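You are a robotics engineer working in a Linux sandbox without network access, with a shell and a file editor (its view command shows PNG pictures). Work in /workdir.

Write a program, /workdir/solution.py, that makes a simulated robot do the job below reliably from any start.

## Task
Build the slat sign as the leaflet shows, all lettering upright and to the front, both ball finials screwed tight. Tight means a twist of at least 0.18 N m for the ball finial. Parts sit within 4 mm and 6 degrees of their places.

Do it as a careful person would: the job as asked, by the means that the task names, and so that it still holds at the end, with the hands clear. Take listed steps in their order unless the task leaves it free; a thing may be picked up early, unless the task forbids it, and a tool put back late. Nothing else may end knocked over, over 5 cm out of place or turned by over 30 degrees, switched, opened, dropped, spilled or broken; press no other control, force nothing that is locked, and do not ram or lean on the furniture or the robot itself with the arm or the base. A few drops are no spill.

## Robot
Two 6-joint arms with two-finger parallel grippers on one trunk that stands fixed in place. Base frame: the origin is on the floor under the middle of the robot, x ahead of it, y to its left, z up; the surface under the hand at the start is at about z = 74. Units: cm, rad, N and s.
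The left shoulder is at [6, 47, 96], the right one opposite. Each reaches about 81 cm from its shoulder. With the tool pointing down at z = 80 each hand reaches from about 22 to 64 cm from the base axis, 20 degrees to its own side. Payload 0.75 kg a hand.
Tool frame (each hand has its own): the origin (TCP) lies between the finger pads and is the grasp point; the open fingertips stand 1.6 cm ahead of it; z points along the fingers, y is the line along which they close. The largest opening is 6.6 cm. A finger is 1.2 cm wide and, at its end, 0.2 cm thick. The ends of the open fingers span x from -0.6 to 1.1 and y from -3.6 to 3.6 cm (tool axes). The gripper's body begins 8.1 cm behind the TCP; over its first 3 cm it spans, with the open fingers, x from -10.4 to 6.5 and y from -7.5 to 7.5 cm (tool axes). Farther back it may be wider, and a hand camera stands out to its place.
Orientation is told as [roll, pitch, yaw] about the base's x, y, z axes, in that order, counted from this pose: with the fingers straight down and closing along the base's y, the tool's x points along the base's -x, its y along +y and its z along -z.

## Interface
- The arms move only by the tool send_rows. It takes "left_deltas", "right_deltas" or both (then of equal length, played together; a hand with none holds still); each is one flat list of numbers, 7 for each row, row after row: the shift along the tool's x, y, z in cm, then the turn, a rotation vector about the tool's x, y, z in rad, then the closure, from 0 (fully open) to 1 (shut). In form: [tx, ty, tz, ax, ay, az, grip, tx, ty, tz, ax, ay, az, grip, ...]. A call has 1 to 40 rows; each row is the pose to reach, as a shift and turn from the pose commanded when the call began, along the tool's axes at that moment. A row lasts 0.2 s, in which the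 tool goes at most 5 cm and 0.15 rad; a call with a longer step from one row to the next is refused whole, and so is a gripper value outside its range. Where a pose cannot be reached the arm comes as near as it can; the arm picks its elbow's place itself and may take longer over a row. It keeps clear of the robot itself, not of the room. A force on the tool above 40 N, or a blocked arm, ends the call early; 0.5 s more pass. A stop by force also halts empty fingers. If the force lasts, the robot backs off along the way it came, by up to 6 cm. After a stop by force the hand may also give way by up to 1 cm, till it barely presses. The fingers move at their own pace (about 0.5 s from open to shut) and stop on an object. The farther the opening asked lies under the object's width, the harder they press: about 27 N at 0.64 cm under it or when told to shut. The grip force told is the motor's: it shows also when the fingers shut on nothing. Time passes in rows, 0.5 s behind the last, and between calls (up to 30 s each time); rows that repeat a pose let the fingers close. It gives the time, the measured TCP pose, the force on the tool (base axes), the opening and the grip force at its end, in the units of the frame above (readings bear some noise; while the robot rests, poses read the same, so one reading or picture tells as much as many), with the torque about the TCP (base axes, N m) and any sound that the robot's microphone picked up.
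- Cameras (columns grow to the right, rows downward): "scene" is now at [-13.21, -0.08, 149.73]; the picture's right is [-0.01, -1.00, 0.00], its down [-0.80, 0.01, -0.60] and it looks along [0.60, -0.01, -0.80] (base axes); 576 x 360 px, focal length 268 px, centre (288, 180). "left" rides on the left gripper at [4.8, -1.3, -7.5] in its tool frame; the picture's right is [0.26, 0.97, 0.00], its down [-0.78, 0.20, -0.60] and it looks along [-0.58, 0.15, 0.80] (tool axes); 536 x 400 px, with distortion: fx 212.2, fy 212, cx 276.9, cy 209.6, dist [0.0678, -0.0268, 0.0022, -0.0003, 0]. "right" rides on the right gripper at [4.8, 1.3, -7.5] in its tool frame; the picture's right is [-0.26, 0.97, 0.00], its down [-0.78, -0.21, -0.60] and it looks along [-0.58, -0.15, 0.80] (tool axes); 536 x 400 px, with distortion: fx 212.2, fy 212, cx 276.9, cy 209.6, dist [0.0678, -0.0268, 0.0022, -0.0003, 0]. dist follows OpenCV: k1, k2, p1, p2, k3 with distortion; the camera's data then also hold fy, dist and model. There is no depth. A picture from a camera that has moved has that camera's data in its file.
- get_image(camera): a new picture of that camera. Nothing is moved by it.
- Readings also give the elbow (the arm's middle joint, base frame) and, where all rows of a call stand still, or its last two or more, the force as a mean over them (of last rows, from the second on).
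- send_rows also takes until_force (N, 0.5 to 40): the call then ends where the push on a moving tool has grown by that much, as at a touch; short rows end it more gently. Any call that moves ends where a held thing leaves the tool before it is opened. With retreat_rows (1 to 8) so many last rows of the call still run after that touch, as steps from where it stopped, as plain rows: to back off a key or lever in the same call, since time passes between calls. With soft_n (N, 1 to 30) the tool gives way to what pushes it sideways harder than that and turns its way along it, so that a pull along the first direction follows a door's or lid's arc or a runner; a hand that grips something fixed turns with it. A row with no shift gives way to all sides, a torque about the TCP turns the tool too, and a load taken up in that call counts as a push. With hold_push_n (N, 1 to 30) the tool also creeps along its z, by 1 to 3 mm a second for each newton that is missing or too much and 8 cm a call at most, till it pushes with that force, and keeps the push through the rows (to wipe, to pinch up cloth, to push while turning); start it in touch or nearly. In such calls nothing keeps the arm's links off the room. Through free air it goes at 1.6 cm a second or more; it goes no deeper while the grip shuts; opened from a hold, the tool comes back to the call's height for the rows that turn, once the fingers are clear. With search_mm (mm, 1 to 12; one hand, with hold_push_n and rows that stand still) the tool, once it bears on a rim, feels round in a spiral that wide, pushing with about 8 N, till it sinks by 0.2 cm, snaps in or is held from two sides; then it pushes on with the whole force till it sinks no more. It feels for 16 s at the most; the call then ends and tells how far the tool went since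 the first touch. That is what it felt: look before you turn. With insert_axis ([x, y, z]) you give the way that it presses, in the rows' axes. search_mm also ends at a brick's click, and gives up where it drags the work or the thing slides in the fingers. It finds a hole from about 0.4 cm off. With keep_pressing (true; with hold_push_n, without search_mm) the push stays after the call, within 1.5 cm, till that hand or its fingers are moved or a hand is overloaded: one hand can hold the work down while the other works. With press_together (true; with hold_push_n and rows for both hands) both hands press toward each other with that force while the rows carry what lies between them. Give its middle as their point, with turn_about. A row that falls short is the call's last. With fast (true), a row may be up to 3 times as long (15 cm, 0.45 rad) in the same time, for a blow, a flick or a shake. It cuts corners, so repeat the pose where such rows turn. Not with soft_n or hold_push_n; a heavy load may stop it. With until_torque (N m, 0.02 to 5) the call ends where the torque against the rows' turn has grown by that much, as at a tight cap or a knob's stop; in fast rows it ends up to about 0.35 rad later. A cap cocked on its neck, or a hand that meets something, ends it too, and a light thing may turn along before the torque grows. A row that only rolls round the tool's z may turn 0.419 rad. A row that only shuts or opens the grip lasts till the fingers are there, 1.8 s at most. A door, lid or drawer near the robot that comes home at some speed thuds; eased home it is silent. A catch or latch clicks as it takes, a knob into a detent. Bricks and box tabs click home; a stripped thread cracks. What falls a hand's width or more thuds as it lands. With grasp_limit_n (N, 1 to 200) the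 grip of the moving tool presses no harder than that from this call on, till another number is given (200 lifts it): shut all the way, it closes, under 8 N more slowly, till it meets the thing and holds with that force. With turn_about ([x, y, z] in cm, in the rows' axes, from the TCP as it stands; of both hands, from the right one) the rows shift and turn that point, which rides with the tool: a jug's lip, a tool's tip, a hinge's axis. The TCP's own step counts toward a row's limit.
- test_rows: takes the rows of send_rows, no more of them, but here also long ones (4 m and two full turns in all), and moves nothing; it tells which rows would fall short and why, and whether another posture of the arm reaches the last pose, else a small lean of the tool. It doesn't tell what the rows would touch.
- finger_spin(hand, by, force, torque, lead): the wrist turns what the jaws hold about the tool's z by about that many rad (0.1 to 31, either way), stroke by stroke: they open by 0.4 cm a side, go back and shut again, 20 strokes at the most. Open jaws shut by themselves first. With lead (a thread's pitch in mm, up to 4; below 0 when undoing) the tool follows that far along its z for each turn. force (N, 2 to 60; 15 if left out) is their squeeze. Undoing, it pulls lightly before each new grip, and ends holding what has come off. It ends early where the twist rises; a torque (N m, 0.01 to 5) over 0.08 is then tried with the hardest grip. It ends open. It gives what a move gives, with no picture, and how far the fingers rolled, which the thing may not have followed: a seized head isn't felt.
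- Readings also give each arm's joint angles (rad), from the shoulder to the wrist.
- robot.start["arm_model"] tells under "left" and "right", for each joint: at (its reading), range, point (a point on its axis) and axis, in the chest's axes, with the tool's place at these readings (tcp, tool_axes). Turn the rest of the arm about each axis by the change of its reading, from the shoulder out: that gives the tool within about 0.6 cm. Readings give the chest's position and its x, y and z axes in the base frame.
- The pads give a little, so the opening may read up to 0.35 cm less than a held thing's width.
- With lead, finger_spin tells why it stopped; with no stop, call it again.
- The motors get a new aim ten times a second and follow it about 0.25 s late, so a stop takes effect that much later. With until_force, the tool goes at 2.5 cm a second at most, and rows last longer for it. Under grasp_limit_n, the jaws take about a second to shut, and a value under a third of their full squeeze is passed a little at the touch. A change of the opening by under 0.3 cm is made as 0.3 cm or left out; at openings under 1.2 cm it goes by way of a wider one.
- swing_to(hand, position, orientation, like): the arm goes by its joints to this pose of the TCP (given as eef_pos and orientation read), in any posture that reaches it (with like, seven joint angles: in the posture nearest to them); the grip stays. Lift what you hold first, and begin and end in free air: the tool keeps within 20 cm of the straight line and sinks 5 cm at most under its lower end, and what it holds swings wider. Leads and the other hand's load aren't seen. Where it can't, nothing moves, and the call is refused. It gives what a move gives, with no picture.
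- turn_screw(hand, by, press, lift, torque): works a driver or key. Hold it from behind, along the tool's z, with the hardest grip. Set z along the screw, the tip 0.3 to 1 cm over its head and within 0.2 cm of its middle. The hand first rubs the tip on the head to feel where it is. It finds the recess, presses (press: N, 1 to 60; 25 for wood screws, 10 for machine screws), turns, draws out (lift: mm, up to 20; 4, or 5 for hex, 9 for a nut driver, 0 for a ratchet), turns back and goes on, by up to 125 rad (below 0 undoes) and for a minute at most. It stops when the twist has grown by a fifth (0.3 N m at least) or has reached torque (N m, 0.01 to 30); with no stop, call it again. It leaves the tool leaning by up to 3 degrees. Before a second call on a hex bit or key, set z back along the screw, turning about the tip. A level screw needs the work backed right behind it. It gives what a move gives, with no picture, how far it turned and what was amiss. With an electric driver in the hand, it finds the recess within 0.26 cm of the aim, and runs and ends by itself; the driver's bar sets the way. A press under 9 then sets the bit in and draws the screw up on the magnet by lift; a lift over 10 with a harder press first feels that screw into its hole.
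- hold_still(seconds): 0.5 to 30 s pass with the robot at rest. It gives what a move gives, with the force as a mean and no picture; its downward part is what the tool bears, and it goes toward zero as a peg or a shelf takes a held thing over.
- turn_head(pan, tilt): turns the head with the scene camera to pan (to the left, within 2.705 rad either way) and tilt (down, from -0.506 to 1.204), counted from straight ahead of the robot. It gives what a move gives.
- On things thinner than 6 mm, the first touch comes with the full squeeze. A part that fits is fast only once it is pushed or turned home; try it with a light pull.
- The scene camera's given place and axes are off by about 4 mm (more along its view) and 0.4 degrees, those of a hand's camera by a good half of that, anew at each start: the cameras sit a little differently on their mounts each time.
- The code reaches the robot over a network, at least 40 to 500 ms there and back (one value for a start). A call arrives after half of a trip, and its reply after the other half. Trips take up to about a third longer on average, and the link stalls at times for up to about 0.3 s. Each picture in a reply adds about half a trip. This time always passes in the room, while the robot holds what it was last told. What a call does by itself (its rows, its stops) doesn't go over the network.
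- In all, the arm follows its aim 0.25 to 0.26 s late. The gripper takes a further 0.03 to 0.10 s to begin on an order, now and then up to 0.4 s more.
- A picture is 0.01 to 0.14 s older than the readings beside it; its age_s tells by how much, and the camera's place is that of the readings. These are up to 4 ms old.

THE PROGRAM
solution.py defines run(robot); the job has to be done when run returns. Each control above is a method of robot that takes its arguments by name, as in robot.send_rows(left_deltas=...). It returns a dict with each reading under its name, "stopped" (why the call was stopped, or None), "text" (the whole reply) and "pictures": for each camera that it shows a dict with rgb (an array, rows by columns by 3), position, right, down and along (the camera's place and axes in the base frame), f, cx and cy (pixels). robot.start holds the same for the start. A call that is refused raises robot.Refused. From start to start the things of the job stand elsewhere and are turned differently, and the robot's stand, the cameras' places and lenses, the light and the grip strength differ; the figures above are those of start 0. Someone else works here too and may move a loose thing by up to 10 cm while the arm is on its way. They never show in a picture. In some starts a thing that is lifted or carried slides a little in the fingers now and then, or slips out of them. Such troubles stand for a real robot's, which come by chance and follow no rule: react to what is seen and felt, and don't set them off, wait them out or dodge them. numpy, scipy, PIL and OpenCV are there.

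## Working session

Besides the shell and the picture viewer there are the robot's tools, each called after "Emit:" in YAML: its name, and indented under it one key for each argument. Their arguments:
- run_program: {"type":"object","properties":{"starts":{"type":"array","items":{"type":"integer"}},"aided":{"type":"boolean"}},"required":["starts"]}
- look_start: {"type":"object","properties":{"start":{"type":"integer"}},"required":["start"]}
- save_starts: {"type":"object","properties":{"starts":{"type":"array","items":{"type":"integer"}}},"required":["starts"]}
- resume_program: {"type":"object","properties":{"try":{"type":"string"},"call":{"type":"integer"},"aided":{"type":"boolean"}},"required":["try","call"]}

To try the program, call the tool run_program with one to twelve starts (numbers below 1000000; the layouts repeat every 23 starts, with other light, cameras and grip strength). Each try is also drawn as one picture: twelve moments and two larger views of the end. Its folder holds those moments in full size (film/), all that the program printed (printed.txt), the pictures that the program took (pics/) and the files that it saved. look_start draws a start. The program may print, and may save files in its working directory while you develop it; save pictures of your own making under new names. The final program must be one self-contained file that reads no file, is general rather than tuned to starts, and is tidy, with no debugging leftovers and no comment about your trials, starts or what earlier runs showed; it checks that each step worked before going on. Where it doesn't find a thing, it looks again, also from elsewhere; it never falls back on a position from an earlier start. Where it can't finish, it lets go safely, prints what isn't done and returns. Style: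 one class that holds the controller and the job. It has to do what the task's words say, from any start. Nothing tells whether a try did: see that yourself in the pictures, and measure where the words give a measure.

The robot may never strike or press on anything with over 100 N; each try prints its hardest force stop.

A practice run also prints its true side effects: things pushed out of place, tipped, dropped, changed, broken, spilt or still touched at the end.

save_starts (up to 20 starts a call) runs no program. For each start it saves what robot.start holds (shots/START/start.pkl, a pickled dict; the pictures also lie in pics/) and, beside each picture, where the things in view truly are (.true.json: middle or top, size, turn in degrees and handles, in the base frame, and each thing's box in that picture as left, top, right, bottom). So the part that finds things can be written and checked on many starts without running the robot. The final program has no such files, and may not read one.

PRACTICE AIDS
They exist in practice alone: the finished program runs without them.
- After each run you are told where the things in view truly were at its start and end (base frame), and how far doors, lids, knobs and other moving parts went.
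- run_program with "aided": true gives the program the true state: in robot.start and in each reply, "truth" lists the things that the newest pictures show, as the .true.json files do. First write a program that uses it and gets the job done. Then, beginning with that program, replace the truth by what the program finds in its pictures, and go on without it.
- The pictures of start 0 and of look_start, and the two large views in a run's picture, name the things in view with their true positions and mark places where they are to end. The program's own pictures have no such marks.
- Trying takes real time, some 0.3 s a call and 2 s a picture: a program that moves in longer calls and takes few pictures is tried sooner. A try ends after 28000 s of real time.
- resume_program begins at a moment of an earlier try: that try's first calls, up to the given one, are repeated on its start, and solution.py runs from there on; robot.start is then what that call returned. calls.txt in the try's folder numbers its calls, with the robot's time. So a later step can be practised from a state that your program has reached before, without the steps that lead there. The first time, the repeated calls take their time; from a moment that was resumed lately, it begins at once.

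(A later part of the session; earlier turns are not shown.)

Emit:
run_program:
  starts: [24,25,26,27,28,29,30,31,32,33,34,35]
  aided: true

```text
start 24: the program ran to its end; ended at 10 s after 6 calls; force stops 0; side effects: none; picture: runs/008_start24/film.png
truly, at the start (base frame, cm): sign foot middle [61.6, -6.3, 75.8], turned 67.0 degrees; grooved post middle [65.9, 20.2, 86.5], turned -71.0 degrees; grooved post middle [68.4, 12.6, 86.5], turned 109.0 degrees; spacer strip middle [43.0, -34.2, 75.6], turned -104.0 degrees; green slat middle [47.8, 17.4, 75.9], turned -80.0 degrees; spacer strip middle [46.8, -35.1, 75.6], turned -104.0 degrees; blue slat middle [36.0, 15.4, 75.9], turned -80.0 degrees; spacer strip middle [50.6, -36.1, 75.6], turned -104.0 degrees; white slat middle [51.8, 18.1, 75.9], turned -80.0 degrees; spacer strip middle [54.4, -37.0, 75.6], turned -104.0 degrees; yellow slat middle [39.9, 16.1, 75.9], turned -80.0 degrees; spacer strip middle [58.2, -38.0, 75.6], turned -104.0 degrees; red slat middle [43.9, 16.7, 75.9], turned -80.0 degrees; cross rail middle [24.6, -18.7, 74.7], turned 102.0 degrees; red star middle [65.3, -31.0, 77.3], turned -90.0 degrees; white star middle [65.4, -38.0, 77.3], turned -90.0 degrees
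truly, at the end (base frame, cm): sign foot middle [61.6, -6.3, 75.8], turned 67.0 degrees; grooved post middle [65.9, 20.2, 86.5], turned -71.0 degrees; grooved post middle [68.4, 12.6, 86.5], turned 109.0 degrees; spacer strip middle [43.0, -34.2, 75.6], turned -104.0 degrees; green slat middle [47.8, 17.4, 75.9], turned -80.0 degrees; spacer strip middle [46.8, -35.1, 75.6], turned -104.0 degrees; blue slat middle [36.0, 15.4, 75.9], turned -80.0 degrees; spacer strip middle [50.6, -36.1, 75.6], turned -104.0 degrees; white slat middle [51.8, 18.1, 75.9], turned -80.0 degrees; spacer strip middle [54.4, -37.0, 75.6], turned -104.0 degrees; yellow slat middle [39.9, 16.1, 75.9], turned -80.0 degrees; spacer strip middle [58.2, -38.0, 75.6], turned -104.0 degrees; red slat middle [43.9, 16.7, 75.9], turned -80.0 degrees; cross rail middle [24.6, -18.7, 74.7], turned 102.0 degrees; red star middle [65.3, -31.0, 77.3], turned -90.0 degrees; white star middle [65.4, -38.0, 77.3], turned -90.0 degrees

start 25: the program ran to its end; ended at 10 s after 6 calls; force stops 0; side effects: none; picture: runs/008_start25/film.png
truly, at the start (base frame, cm): sign foot middle [58.1, -3.7, 75.8], turned -160.0 degrees; grooved post middle [65.8, 17.5, 86.5], turned -70.0 degrees; grooved post middle [68.5, 10.0, 86.5], turned 110.0 degrees; spacer strip middle [35.4, -27.2, 75.6], turned -86.0 degrees; green slat middle [52.4, 16.7, 75.9], turned -99.0 degrees; spacer strip middle [39.3, -27.0, 75.6], turned -86.0 degrees; blue slat middle [40.5, 18.6, 75.9], turned -99.0 degrees; spacer strip middle [43.2, -26.7, 75.6], turned -86.0 degrees; white slat middle [56.3, 16.1, 75.9], turned -99.0 degrees; spacer strip middle [47.1, -26.5, 75.6], turned -86.0 degrees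; yellow slat middle [44.5, 18.0, 75.9], turned -99.0 degrees; spacer strip middle [51.0, -26.2, 75.6], turned -86.0 degrees; red slat middle [48.4, 17.4, 75.9], turned -99.0 degrees; cross rail middle [29.0, -7.5, 74.7], turned -96.0 degrees; red star middle [65.1, -30.0, 77.3], turned -105.0 degrees; white star middle [63.2, -36.7, 77.3], turned -105.0 degrees
truly, at the end (base frame, cm): sign foot middle [58.1, -3.7, 75.8], turned -160.0 degrees; grooved post middle [65.8, 17.5, 86.5], turned -70.0 degrees; grooved post middle [68.5, 10.0, 86.5], turned 110.0 degrees; spacer strip middle [35.4, -27.2, 75.6], turned -86.0 degrees; green slat middle [52.4, 16.7, 75.9], turned -99.0 degrees; spacer strip middle [39.3, -27.0, 75.6], turned -86.0 degrees; blue slat middle [40.5, 18.6, 75.9], turned -99.0 degrees; spacer strip middle [43.2, -26.7, 75.6], turned -86.0 degrees; white slat middle [56.3, 16.1, 75.9], turned -99.0 degrees; spacer strip middle [47.1, -26.5, 75.6], turned -86.0 degrees; yellow slat middle [44.5, 18.0, 75.9], turned -99.0 degrees; spacer strip middle [51.0, -26.2, 75.6], turned -86.0 degrees; red slat middle [48.4, 17.4, 75.9], turned -99.0 degrees; cross rail middle [29.0, -7.5, 74.7], turned -96.0 degrees; red star middle [65.1, -30.0, 77.3], turned -105.0 degrees; white star middle [63.2, -36.7, 77.3], turned -105.0 degrees

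start 26: the program ran to its end; ended at 8 s after 6 calls; force stops 0; side effects: none; picture: runs/008_start26/film.png
truly, at the start (base frame, cm): sign foot middle [53.4, 5.0, 75.8], turned -93.0 degrees; grooved post middle [67.9, 31.2, 86.5], turned -111.0 degrees; grooved post middle [65.0, 23.7, 86.5], turned 69.0 degrees; spacer strip middle [29.9, -21.5, 75.6], turned -79.0 degrees; green slat middle [45.8, 28.7, 75.9], turned -86.0 degrees; spacer strip middle [33.7, -20.7, 75.6], turned -79.0 degrees; blue slat middle [33.8, 27.9, 75.9], turned -86.0 degrees; spacer strip middle [37.6, -20.0, 75.6], turned -79.0 degrees; white slat middle [49.7, 29.0, 75.9], turned -86.0 degrees; spacer strip middle [41.4, -19.2, 75.6], turned -79.0 degrees; yellow slat middle [37.8, 28.2, 75.9], turned -86.0 degrees; spacer strip middle [45.2, -18.5, 75.6], turned -79.0 degrees; red slat middle [41.8, 28.5, 75.9], turned -86.0 degrees; cross rail middle [31.9, 5.4, 74.7], turned -90.0 degrees; red star middle [56.0, -26.7, 77.3], turned -56.0 degrees; blue star middle [52.1, -21.0, 77.3], turned -56.0 degrees
truly, at the end (base frame, cm): sign foot middle [53.4, 5.0, 75.8], turned -93.0 degrees; grooved post middle [67.9, 31.2, 86.5], turned -111.0 degrees; grooved post middle [65.0, 23.7, 86.5], turned 69.0 degrees; spacer strip middle [29.9, -21.5, 75.6], turned -79.0 degrees; green slat middle [45.8, 28.7, 75.9], turned -86.0 degrees; spacer strip middle [33.7, -20.7, 75.6], turned -79.0 degrees; blue slat middle [33.8, 27.9, 75.9], turned -86.0 degrees; spacer strip middle [37.6, -20.0, 75.6], turned -79.0 degrees; white slat middle [49.7, 29.0, 75.9], turned -86.0 degrees; spacer strip middle [41.4, -19.2, 75.6], turned -79.0 degrees; yellow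 slat middle [37.8, 28.2, 75.9], turned -86.0 degrees; spacer strip middle [45.2, -18.5, 75.6], turned -79.0 degrees; red slat middle [41.8, 28.5, 75.9], turned -86.0 degrees; cross rail middle [31.9, 5.4, 74.7], turned -90.0 degrees; red star middle [56.0, -26.7, 77.3], turned -56.0 degrees; white star middle [59.8, -32.5, 77.3], turned -56.0 degrees

start 27: the program ran to its end; ended at 9 s after 6 calls; force stops 0; side effects: none; picture: runs/008_start27/film.png
truly, at the start (base frame, cm): sign foot middle [57.6, -9.2, 75.8], turned 1.0 degrees; grooved post middle [65.1, 12.8, 86.5], turned -90.0 degrees; grooved post middle [65.1, 4.8, 86.5], turned 90.0 degrees; spacer strip middle [34.7, -23.5, 75.6], turned -106.0 degrees; green slat middle [52.6, 12.9, 75.9], turned -97.0 degrees; spacer strip middle [38.4, -24.6, 75.6], turned -106.0 degrees; blue slat middle [40.7, 14.3, 75.9], turned -97.0 degrees; spacer strip middle [42.1, -25.7, 75.6], turned -106.0 degrees; white slat middle [56.6, 12.4, 75.9], turned -97.0 degrees; spacer strip middle [45.9, -26.8, 75.6], turned -106.0 degrees; yellow slat middle [44.7, 13.8, 75.9], turned -97.0 degrees; spacer strip middle [49.6, -27.9, 75.6], turned -106.0 degrees; red slat middle [48.6, 13.4, 75.9], turned -97.0 degrees; cross rail middle [32.0, 18.5, 74.7], turned -77.0 degrees; red star middle [58.3, -25.4, 77.3], turned -106.0 degrees; white star middle [56.4, -32.1, 77.3], turned -106.0 degrees
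truly, at the end (base frame, cm): sign foot middle [57.6, -9.2, 75.8], turned 1.0 degrees; grooved post middle [65.1, 12.8, 86.5], turned -90.0 degrees; grooved post middle [65.1, 4.8, 86.5], turned 90.0 degrees; spacer strip middle [34.7, -23.5, 75.6], turned -106.0 degrees; green slat middle [52.6, 12.9, 75.9], turned -97.0 degrees; spacer strip middle [38.4, -24.6, 75.6], turned -106.0 degrees; blue slat middle [40.7, 14.3, 75.9], turned -97.0 degrees; spacer strip middle [42.1, -25.7, 75.6], turned -106.0 degrees; white slat middle [56.6, 12.4, 75.9], turned -97.0 degrees; spacer strip middle [45.9, -26.8, 75.6], turned -106.0 degrees; yellow slat middle [44.7, 13.8, 75.9], turned -97.0 degrees; spacer strip middle [49.6, -27.9, 75.6], turned -106.0 degrees; red slat middle [48.6, 13.4, 75.9], turned -97.0 degrees; cross rail middle [32.0, 18.5, 74.7], turned -77.0 degrees; red star middle [58.3, -25.4, 77.3], turned -106.0 degrees; white star middle [56.4, -32.1, 77.3], turned -106.0 degrees

start 28: the program ran to its end; ended at 11 s after 6 calls; force stops 0; side effects: none; picture: runs/008_start28/film.png
truly, at the start (base frame, cm): sign foot middle [57.4, 3.1, 75.8], turned -116.0 degrees; grooved post middle [76.0, 30.0, 86.5], turned -111.0 degrees; grooved post middle [73.2, 22.5, 86.5], turned 69.0 degrees; spacer strip middle [42.2, -17.1, 75.6], turned -118.0 degrees; green slat middle [48.2, 26.7, 75.9], turned -80.0 degrees; spacer strip middle [45.7, -18.9, 75.6], turned -118.0 degrees; blue slat middle [36.4, 24.6, 75.9], turned -80.0 degrees; spacer strip middle [49.1, -20.7, 75.6], turned -118.0 degrees; white slat middle [52.2, 27.4, 75.9], turned -80.0 degrees; spacer strip middle [52.6, -22.5, 75.6], turned -118.0 degrees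; yellow slat middle [40.3, 25.3, 75.9], turned -80.0 degrees; spacer strip middle [56.0, -24.3, 75.6], turned -118.0 degrees; red slat middle [44.3, 26.0, 75.9], turned -80.0 degrees; cross rail middle [30.7, -4.0, 74.7], turned 89.0 degrees; red star middle [64.1, -21.7, 77.3], turned -89.0 degrees; white star middle [64.2, -28.7, 77.3], turned -89.0 degrees
truly, at the end (base frame, cm): sign foot middle [57.4, 3.1, 75.8], turned -116.0 degrees; grooved post middle [76.0, 30.0, 86.5], turned -111.0 degrees; grooved post middle [73.2, 22.5, 86.5], turned 69.0 degrees; spacer strip middle [42.2, -17.1, 75.6], turned -118.0 degrees; green slat middle [48.2, 26.7, 75.9], turned -80.0 degrees; spacer strip middle [45.7, -18.9, 75.6], turned -118.0 degrees; blue slat middle [36.4, 24.6, 75.9], turned -80.0 degrees; spacer strip middle [49.1, -20.7, 75.6], turned -118.0 degrees; white slat middle [52.2, 27.4, 75.9], turned -80.0 degrees; spacer strip middle [52.6, -22.5, 75.6], turned -118.0 degrees; yellow slat middle [40.3, 25.3, 75.9], turned -80.0 degrees; spacer strip middle [56.0, -24.3, 75.6], turned -118.0 degrees; red slat middle [44.3, 26.0, 75.9], turned -80.0 degrees; cross rail middle [30.7, -4.0, 74.7], turned 89.0 degrees; red star middle [64.1, -21.7, 77.3], turned -89.0 degrees; white star middle [64.2, -28.7, 77.3], turned -89.0 degrees

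start 29: the program ran to its end; ended at 9 s after 6 calls; force stops 0; side effects: none; picture: runs/008_start29/film.png
truly, at the start (base frame, cm): sign foot middle [63.4, -12.2, 75.8], turned 85.0 degrees; grooved post middle [66.0, 15.9, 86.5], turned -74.0 degrees; grooved post middle [68.1, 8.2, 86.5], turned 106.0 degrees; spacer strip middle [40.7, -38.9, 75.6], turned -97.0 degrees; green slat middle [48.1, 12.2, 75.9], turned -91.0 degrees; spacer strip middle [44.6, -39.3, 75.6], turned -97.0 degrees; blue slat middle [36.1, 12.3, 75.9], turned -91.0 degrees; spacer strip middle [48.5, -39.8, 75.6], turned -97.0 degrees; white slat middle [52.1, 12.1, 75.9], turned -91.0 degrees; spacer strip middle [52.4, -40.2, 75.6], turned -97.0 degrees; yellow slat middle [40.1, 12.3, 75.9], turned -91.0 degrees; spacer strip middle [56.2, -40.7, 75.6], turned -97.0 degrees; red slat middle [44.1, 12.2, 75.9], turned -91.0 degrees; cross rail middle [43.7, -22.5, 74.7], turned -14.0 degrees; red star middle [64.1, -38.8, 77.3], turned -91.0 degrees; white star middle [64.0, -45.8, 77.3], turned -91.0 degrees
truly, at the end (base frame, cm): sign foot middle [63.4, -12.2, 75.8], turned 85.0 degrees; grooved post middle [66.0, 15.9, 86.5], turned -74.0 degrees; grooved post middle [68.1, 8.2, 86.5], turned 106.0 degrees; spacer strip middle [40.7, -38.9, 75.6], turned -97.0 degrees; green slat middle [48.1, 12.2, 75.9], turned -91.0 degrees; spacer strip middle [44.6, -39.3, 75.6], turned -97.0 degrees; blue slat middle [36.1, 12.3, 75.9], turned -91.0 degrees; spacer strip middle [48.5, -39.8, 75.6], turned -97.0 degrees; white slat middle [52.1, 12.1, 75.9], turned -91.0 degrees; spacer strip middle [52.4, -40.2, 75.6], turned -97.0 degrees; yellow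 slat middle [40.1, 12.3, 75.9], turned -91.0 degrees; spacer strip middle [56.2, -40.7, 75.6], turned -97.0 degrees; red slat middle [44.1, 12.2, 75.9], turned -91.0 degrees; cross rail middle [43.7, -22.5, 74.7], turned -14.0 degrees; red star middle [64.1, -38.8, 77.3], turned -91.0 degrees; white star middle [64.0, -45.8, 77.3], turned -91.0 degrees

start 30: the program ran to its end; ended at 9 s after 6 calls; force stops 0; side effects: none; picture: runs/008_start30/film.png
truly, at the start (base frame, cm): sign foot middle [56.8, -12.2, 75.8], turned -38.0 degrees; grooved post middle [66.4, 18.6, 86.5], turned -58.0 degrees; grooved post middle [70.7, 11.9, 86.5], turned 122.0 degrees; spacer strip middle [40.4, -38.0, 75.6], turned -79.0 degrees; green slat middle [53.3, 9.0, 75.9], turned -93.0 degrees; spacer strip middle [44.2, -37.3, 75.6], turned -79.0 degrees; blue slat middle [41.3, 9.8, 75.9], turned -93.0 degrees; spacer strip middle [48.0, -36.5, 75.6], turned -79.0 degrees; white slat middle [57.3, 8.8, 75.9], turned -93.0 degrees; spacer strip middle [51.9, -35.8, 75.6], turned -79.0 degrees; yellow slat middle [45.3, 9.5, 75.9], turned -93.0 degrees; spacer strip middle [55.7, -35.1, 75.6], turned -79.0 degrees; red slat middle [49.3, 9.3, 75.9], turned -93.0 degrees; cross rail middle [28.2, -12.8, 74.7], turned -54.0 degrees; red star middle [63.3, -35.9, 77.3], turned -91.0 degrees; white star middle [63.1, -42.8, 77.3], turned -91.0 degrees
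truly, at the end (base frame, cm): sign foot middle [56.8, -12.2, 75.8], turned -38.0 degrees; grooved post middle [66.4, 18.6, 86.5], turned -58.0 degrees; grooved post middle [70.7, 11.9, 86.5], turned 122.0 degrees; spacer strip middle [40.4, -38.0, 75.6], turned -79.0 degrees; green slat middle [53.3, 9.0, 75.9], turned -93.0 degrees; spacer strip middle [44.2, -37.3, 75.6], turned -79.0 degrees; blue slat middle [41.3, 9.8, 75.9], turned -93.0 degrees; spacer strip middle [48.0, -36.5, 75.6], turned -79.0 degrees; white slat middle [57.3, 8.8, 75.9], turned -93.0 degrees; spacer strip middle [51.9, -35.8, 75.6], turned -79.0 degrees; yellow slat middle [45.3, 9.5, 75.9], turned -93.0 degrees; spacer strip middle [55.7, -35.1, 75.6], turned -79.0 degrees; red slat middle [49.3, 9.3, 75.9], turned -93.0 degrees; cross rail middle [28.2, -12.8, 74.7], turned -54.0 degrees; red star middle [63.3, -35.9, 77.3], turned -91.0 degrees; white star middle [63.1, -42.8, 77.3], turned -91.0 degrees

start 31: the program ran to its end; ended at 8 s after 6 calls; force stops 0; side effects: none; picture: runs/008_start31/film.png
truly, at the start (base frame, cm): sign foot middle [59.5, -10.4, 75.8], turned -104.0 degrees; grooved post middle [66.6, 16.0, 86.5], turned -87.0 degrees; grooved post middle [67.0, 8.0, 86.5], turned 93.0 degrees; spacer strip middle [36.4, -34.0, 75.6], turned -95.0 degrees; green slat middle [52.5, 12.4, 75.9], turned -90.0 degrees; spacer strip middle [40.3, -34.4, 75.6], turned -95.0 degrees; blue slat middle [40.5, 12.5, 75.9], turned -90.0 degrees; spacer strip middle [44.2, -34.7, 75.6], turned -95.0 degrees; white slat middle [56.5, 12.4, 75.9], turned -90.0 degrees; spacer strip middle [48.0, -35.1, 75.6], turned -95.0 degrees; yellow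 slat middle [44.5, 12.4, 75.9], turned -90.0 degrees; spacer strip middle [51.9, -35.4, 75.6], turned -95.0 degrees; red slat middle [48.5, 12.4, 75.9], turned -90.0 degrees; cross rail middle [23.4, 9.7, 74.7], turned -89.0 degrees; red star middle [60.5, -40.4, 77.3], turned -108.0 degrees; white star middle [58.4, -47.0, 77.3], turned -108.0 degrees
truly, at the end (base frame, cm): sign foot middle [59.5, -10.4, 75.8], turned -104.0 degrees; grooved post middle [66.6, 16.0, 86.5], turned -87.0 degrees; grooved post middle [67.0, 8.0, 86.5], turned 93.0 degrees; spacer strip middle [36.4, -34.0, 75.6], turned -95.0 degrees; green slat middle [52.5, 12.4, 75.9], turned -90.0 degrees; spacer strip middle [40.3, -34.4, 75.6], turned -95.0 degrees; blue slat middle [40.5, 12.5, 75.9], turned -90.0 degrees; spacer strip middle [44.2, -34.7, 75.6], turned -95.0 degrees; white slat middle [56.5, 12.4, 75.9], turned -90.0 degrees; spacer strip middle [48.0, -35.1, 75.6], turned -95.0 degrees; yellow slat middle [44.5, 12.4, 75.9], turned -90.0 degrees; spacer strip middle [51.9, -35.4, 75.6], turned -95.0 degrees; red slat middle [48.5, 12.4, 75.9], turned -90.0 degrees; cross rail middle [23.4, 9.7, 74.7], turned -89.0 degrees; red star middle [60.5, -40.4, 77.3], turned -108.0 degrees; white star middle [58.4, -47.0, 77.3], turned -108.0 degrees

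start 32: the program ran to its end; ended at 9 s after 6 calls; force stops 0; side effects: none; picture: runs/008_start32/film.png
truly, at the start (base frame, cm): sign foot middle [58.4, -6.9, 75.8], turned -83.0 degrees; grooved post middle [75.7, 20.9, 86.5], turned -114.0 degrees; grooved post middle [72.4, 13.6, 86.5], turned 66.0 degrees; spacer strip middle [35.6, -32.1, 75.6], turned -85.0 degrees; green slat middle [57.8, 16.1, 75.9], turned -104.0 degrees; spacer strip middle [39.5, -31.8, 75.6], turned -85.0 degrees; blue slat middle [46.2, 19.0, 75.9], turned -104.0 degrees; spacer strip middle [43.4, -31.5, 75.6], turned -85.0 degrees; white slat middle [61.7, 15.1, 75.9], turned -104.0 degrees; spacer strip middle [47.3, -31.2, 75.6], turned -85.0 degrees; yellow slat middle [50.1, 18.0, 75.9], turned -104.0 degrees; spacer strip middle [51.2, -30.8, 75.6], turned -85.0 degrees; red slat middle [54.0, 17.1, 75.9], turned -104.0 degrees; cross rail middle [47.5, -5.3, 74.7], turned -88.0 degrees; red star middle [60.5, -33.4, 77.3], turned -103.0 degrees; white star middle [59.0, -40.2, 77.3], turned -103.0 degrees
truly, at the end (base frame, cm): sign foot middle [58.4, -6.9, 75.8], turned -83.0 degrees; grooved post middle [75.7, 20.9, 86.5], turned -114.0 degrees; grooved post middle [72.4, 13.6, 86.5], turned 66.0 degrees; spacer strip middle [35.6, -32.1, 75.6], turned -85.0 degrees; green slat middle [57.8, 16.1, 75.9], turned -104.0 degrees; spacer strip middle [39.5, -31.8, 75.6], turned -85.0 degrees; blue slat middle [46.2, 19.0, 75.9], turned -104.0 degrees; spacer strip middle [43.4, -31.5, 75.6], turned -85.0 degrees; white slat middle [61.7, 15.1, 75.9], turned -104.0 degrees; spacer strip middle [47.3, -31.2, 75.6], turned -85.0 degrees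; yellow slat middle [50.1, 18.0, 75.9], turned -104.0 degrees; spacer strip middle [51.2, -30.8, 75.6], turned -85.0 degrees; red slat middle [54.0, 17.1, 75.9], turned -104.0 degrees; cross rail middle [47.5, -5.3, 74.7], turned -88.0 degrees; red star middle [60.5, -33.4, 77.3], turned -103.0 degrees; white star middle [59.0, -40.2, 77.3], turned -103.0 degrees

start 33: the program ran to its end; ended at 9 s after 6 calls; force stops 0; side effects: none; picture: runs/008_start33/film.png
truly, at the start (base frame, cm): sign foot middle [56.6, -5.0, 75.8], turned -94.0 degrees; grooved post middle [68.4, 22.1, 86.5], turned -78.0 degrees; grooved post middle [70.1, 14.3, 86.5], turned 102.0 degrees; spacer strip middle [43.0, -36.5, 75.6], turned -71.0 degrees; green slat middle [51.8, 17.0, 75.9], turned -85.0 degrees; spacer strip middle [46.7, -35.2, 75.6], turned -71.0 degrees; blue slat middle [39.8, 15.9, 75.9], turned -85.0 degrees; spacer strip middle [50.4, -33.9, 75.6], turned -71.0 degrees; white slat middle [55.8, 17.3, 75.9], turned -85.0 degrees; spacer strip middle [54.1, -32.7, 75.6], turned -71.0 degrees; yellow slat middle [43.8, 16.3, 75.9], turned -85.0 degrees; spacer strip middle [57.8, -31.4, 75.6], turned -71.0 degrees; red slat middle [47.8, 16.6, 75.9], turned -85.0 degrees; cross rail middle [29.8, -9.6, 74.7], turned -81.0 degrees; red star middle [64.5, -31.1, 77.3], turned -90.0 degrees; white star middle [64.6, -38.1, 77.3], turned -90.0 degrees
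truly, at the end (base frame, cm): sign foot middle [56.6, -5.0, 75.8], turned -94.0 degrees; grooved post middle [68.4, 22.1, 86.5], turned -78.0 degrees; grooved post middle [70.1, 14.3, 86.5], turned 102.0 degrees; spacer strip middle [43.0, -36.5, 75.6], turned -71.0 degrees; green slat middle [51.8, 17.0, 75.9], turned -85.0 degrees; spacer strip middle [46.7, -35.2, 75.6], turned -71.0 degrees; blue slat middle [39.8, 15.9, 75.9], turned -85.0 degrees; spacer strip middle [50.4, -33.9, 75.6], turned -71.0 degrees; white slat middle [55.8, 17.3, 75.9], turned -85.0 degrees; spacer strip middle [54.1, -32.7, 75.6], turned -71.0 degrees; yellow slat middle [43.8, 16.3, 75.9], turned -85.0 degrees; spacer strip middle [57.8, -31.4, 75.6], turned -71.0 degrees; red slat middle [47.8, 16.6, 75.9], turned -85.0 degrees; cross rail middle [29.8, -9.6, 74.7], turned -81.0 degrees; red star middle [64.5, -31.1, 77.3], turned -90.0 degrees; white star middle [64.6, -38.1, 77.3], turned -90.0 degrees

start 34: the program ran to its end; ended at 8 s after 6 calls; force stops 0; side effects: none; picture: runs/008_start34/film.png
truly, at the start (base frame, cm): sign foot middle [59.4, -12.1, 75.8], turned -85.0 degrees; grooved post middle [65.8, 18.7, 86.5], turned -67.0 degrees; grooved post middle [68.9, 11.3, 86.5], turned 113.0 degrees; spacer strip middle [40.8, -36.0, 75.6], turned -86.0 degrees; green slat middle [50.5, 12.3, 75.9], turned -77.0 degrees; spacer strip middle [44.7, -35.8, 75.6], turned -86.0 degrees; blue slat middle [38.8, 9.7, 75.9], turned -77.0 degrees; spacer strip middle [48.5, -35.5, 75.6], turned -86.0 degrees; white slat middle [54.4, 13.1, 75.9], turned -77.0 degrees; spacer strip middle [52.4, -35.3, 75.6], turned -86.0 degrees; yellow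 slat middle [42.7, 10.5, 75.9], turned -77.0 degrees; spacer strip middle [56.3, -35.0, 75.6], turned -86.0 degrees; red slat middle [46.6, 11.4, 75.9], turned -77.0 degrees; cross rail middle [26.6, 8.1, 74.7], turned 108.0 degrees; red star middle [63.6, -36.3, 77.3], turned -84.0 degrees; white star middle [64.4, -43.2, 77.3], turned -84.0 degrees
truly, at the end (base frame, cm): sign foot middle [59.4, -12.1, 75.8], turned -85.0 degrees; grooved post middle [65.8, 18.7, 86.5], turned -67.0 degrees; grooved post middle [68.9, 11.3, 86.5], turned 113.0 degrees; spacer strip middle [40.8, -36.0, 75.6], turned -86.0 degrees; green slat middle [50.5, 12.3, 75.9], turned -77.0 degrees; spacer strip middle [44.7, -35.8, 75.6], turned -86.0 degrees; blue slat middle [38.8, 9.7, 75.9], turned -77.0 degrees; spacer strip middle [48.5, -35.5, 75.6], turned -86.0 degrees; white slat middle [54.4, 13.1, 75.9], turned -77.0 degrees; spacer strip middle [52.4, -35.3, 75.6], turned -86.0 degrees; yellow slat middle [42.7, 10.5, 75.9], turned -77.0 degrees; spacer strip middle [56.3, -35.0, 75.6], turned -86.0 degrees; red slat middle [46.6, 11.4, 75.9], turned -77.0 degrees; cross rail middle [26.6, 8.1, 74.7], turned 108.0 degrees; red star middle [63.6, -36.3, 77.3], turned -84.0 degrees; white star middle [64.4, -43.2, 77.3], turned -84.0 degrees

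start 35: the program ran to its end; ended at 10 s after 6 calls; force stops 0; side effects: none; picture: runs/008_start35/film.png
truly, at the start (base frame, cm): sign foot middle [59.4, 4.2, 75.8], turned -81.0 degrees; grooved post middle [72.0, 29.0, 86.5], turned -124.0 degrees; grooved post middle [67.6, 22.4, 86.5], turned 56.0 degrees; spacer strip middle [35.7, -19.3, 75.6], turned -103.0 degrees; green slat middle [51.8, 27.4, 75.9], turned -83.0 degrees; spacer strip middle [39.5, -20.2, 75.6], turned -103.0 degrees; blue slat middle [39.9, 25.9, 75.9], turned -83.0 degrees; spacer strip middle [43.3, -21.0, 75.6], turned -103.0 degrees; white slat middle [55.7, 27.9, 75.9], turned -83.0 degrees; spacer strip middle [47.2, -21.9, 75.6], turned -103.0 degrees; yellow slat middle [43.8, 26.4, 75.9], turned -83.0 degrees; spacer strip middle [51.0, -22.7, 75.6], turned -103.0 degrees; red slat middle [47.8, 26.9, 75.9], turned -83.0 degrees; cross rail middle [47.8, 1.6, 74.7], turned -92.0 degrees; red star middle [58.7, -27.1, 77.3], turned -102.0 degrees; white star middle [57.2, -33.9, 77.3], turned -102.0 degrees
truly, at the end (base frame, cm): sign foot middle [59.4, 4.2, 75.8], turned -81.0 degrees; grooved post middle [72.0, 29.0, 86.5], turned -124.0 degrees; grooved post middle [67.6, 22.4, 86.5], turned 56.0 degrees; spacer strip middle [35.7, -19.3, 75.6], turned -103.0 degrees; green slat middle [51.8, 27.4, 75.9], turned -83.0 degrees; spacer strip middle [39.5, -20.2, 75.6], turned -103.0 degrees; blue slat middle [39.9, 25.9, 75.9], turned -83.0 degrees; spacer strip middle [43.3, -21.0, 75.6], turned -103.0 degrees; white slat middle [55.7, 27.9, 75.9], turned -83.0 degrees; spacer strip middle [47.2, -21.9, 75.6], turned -103.0 degrees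; yellow slat middle [43.8, 26.4, 75.9], turned -83.0 degrees; spacer strip middle [51.0, -22.7, 75.6], turned -103.0 degrees; red slat middle [47.8, 26.9, 75.9], turned -83.0 degrees; cross rail middle [47.8, 1.6, 74.7], turned -92.0 degrees; red star middle [58.7, -27.1, 77.3], turned -102.0 degrees; white star middle [57.2, -33.9, 77.3], turned -102.0 degrees
```

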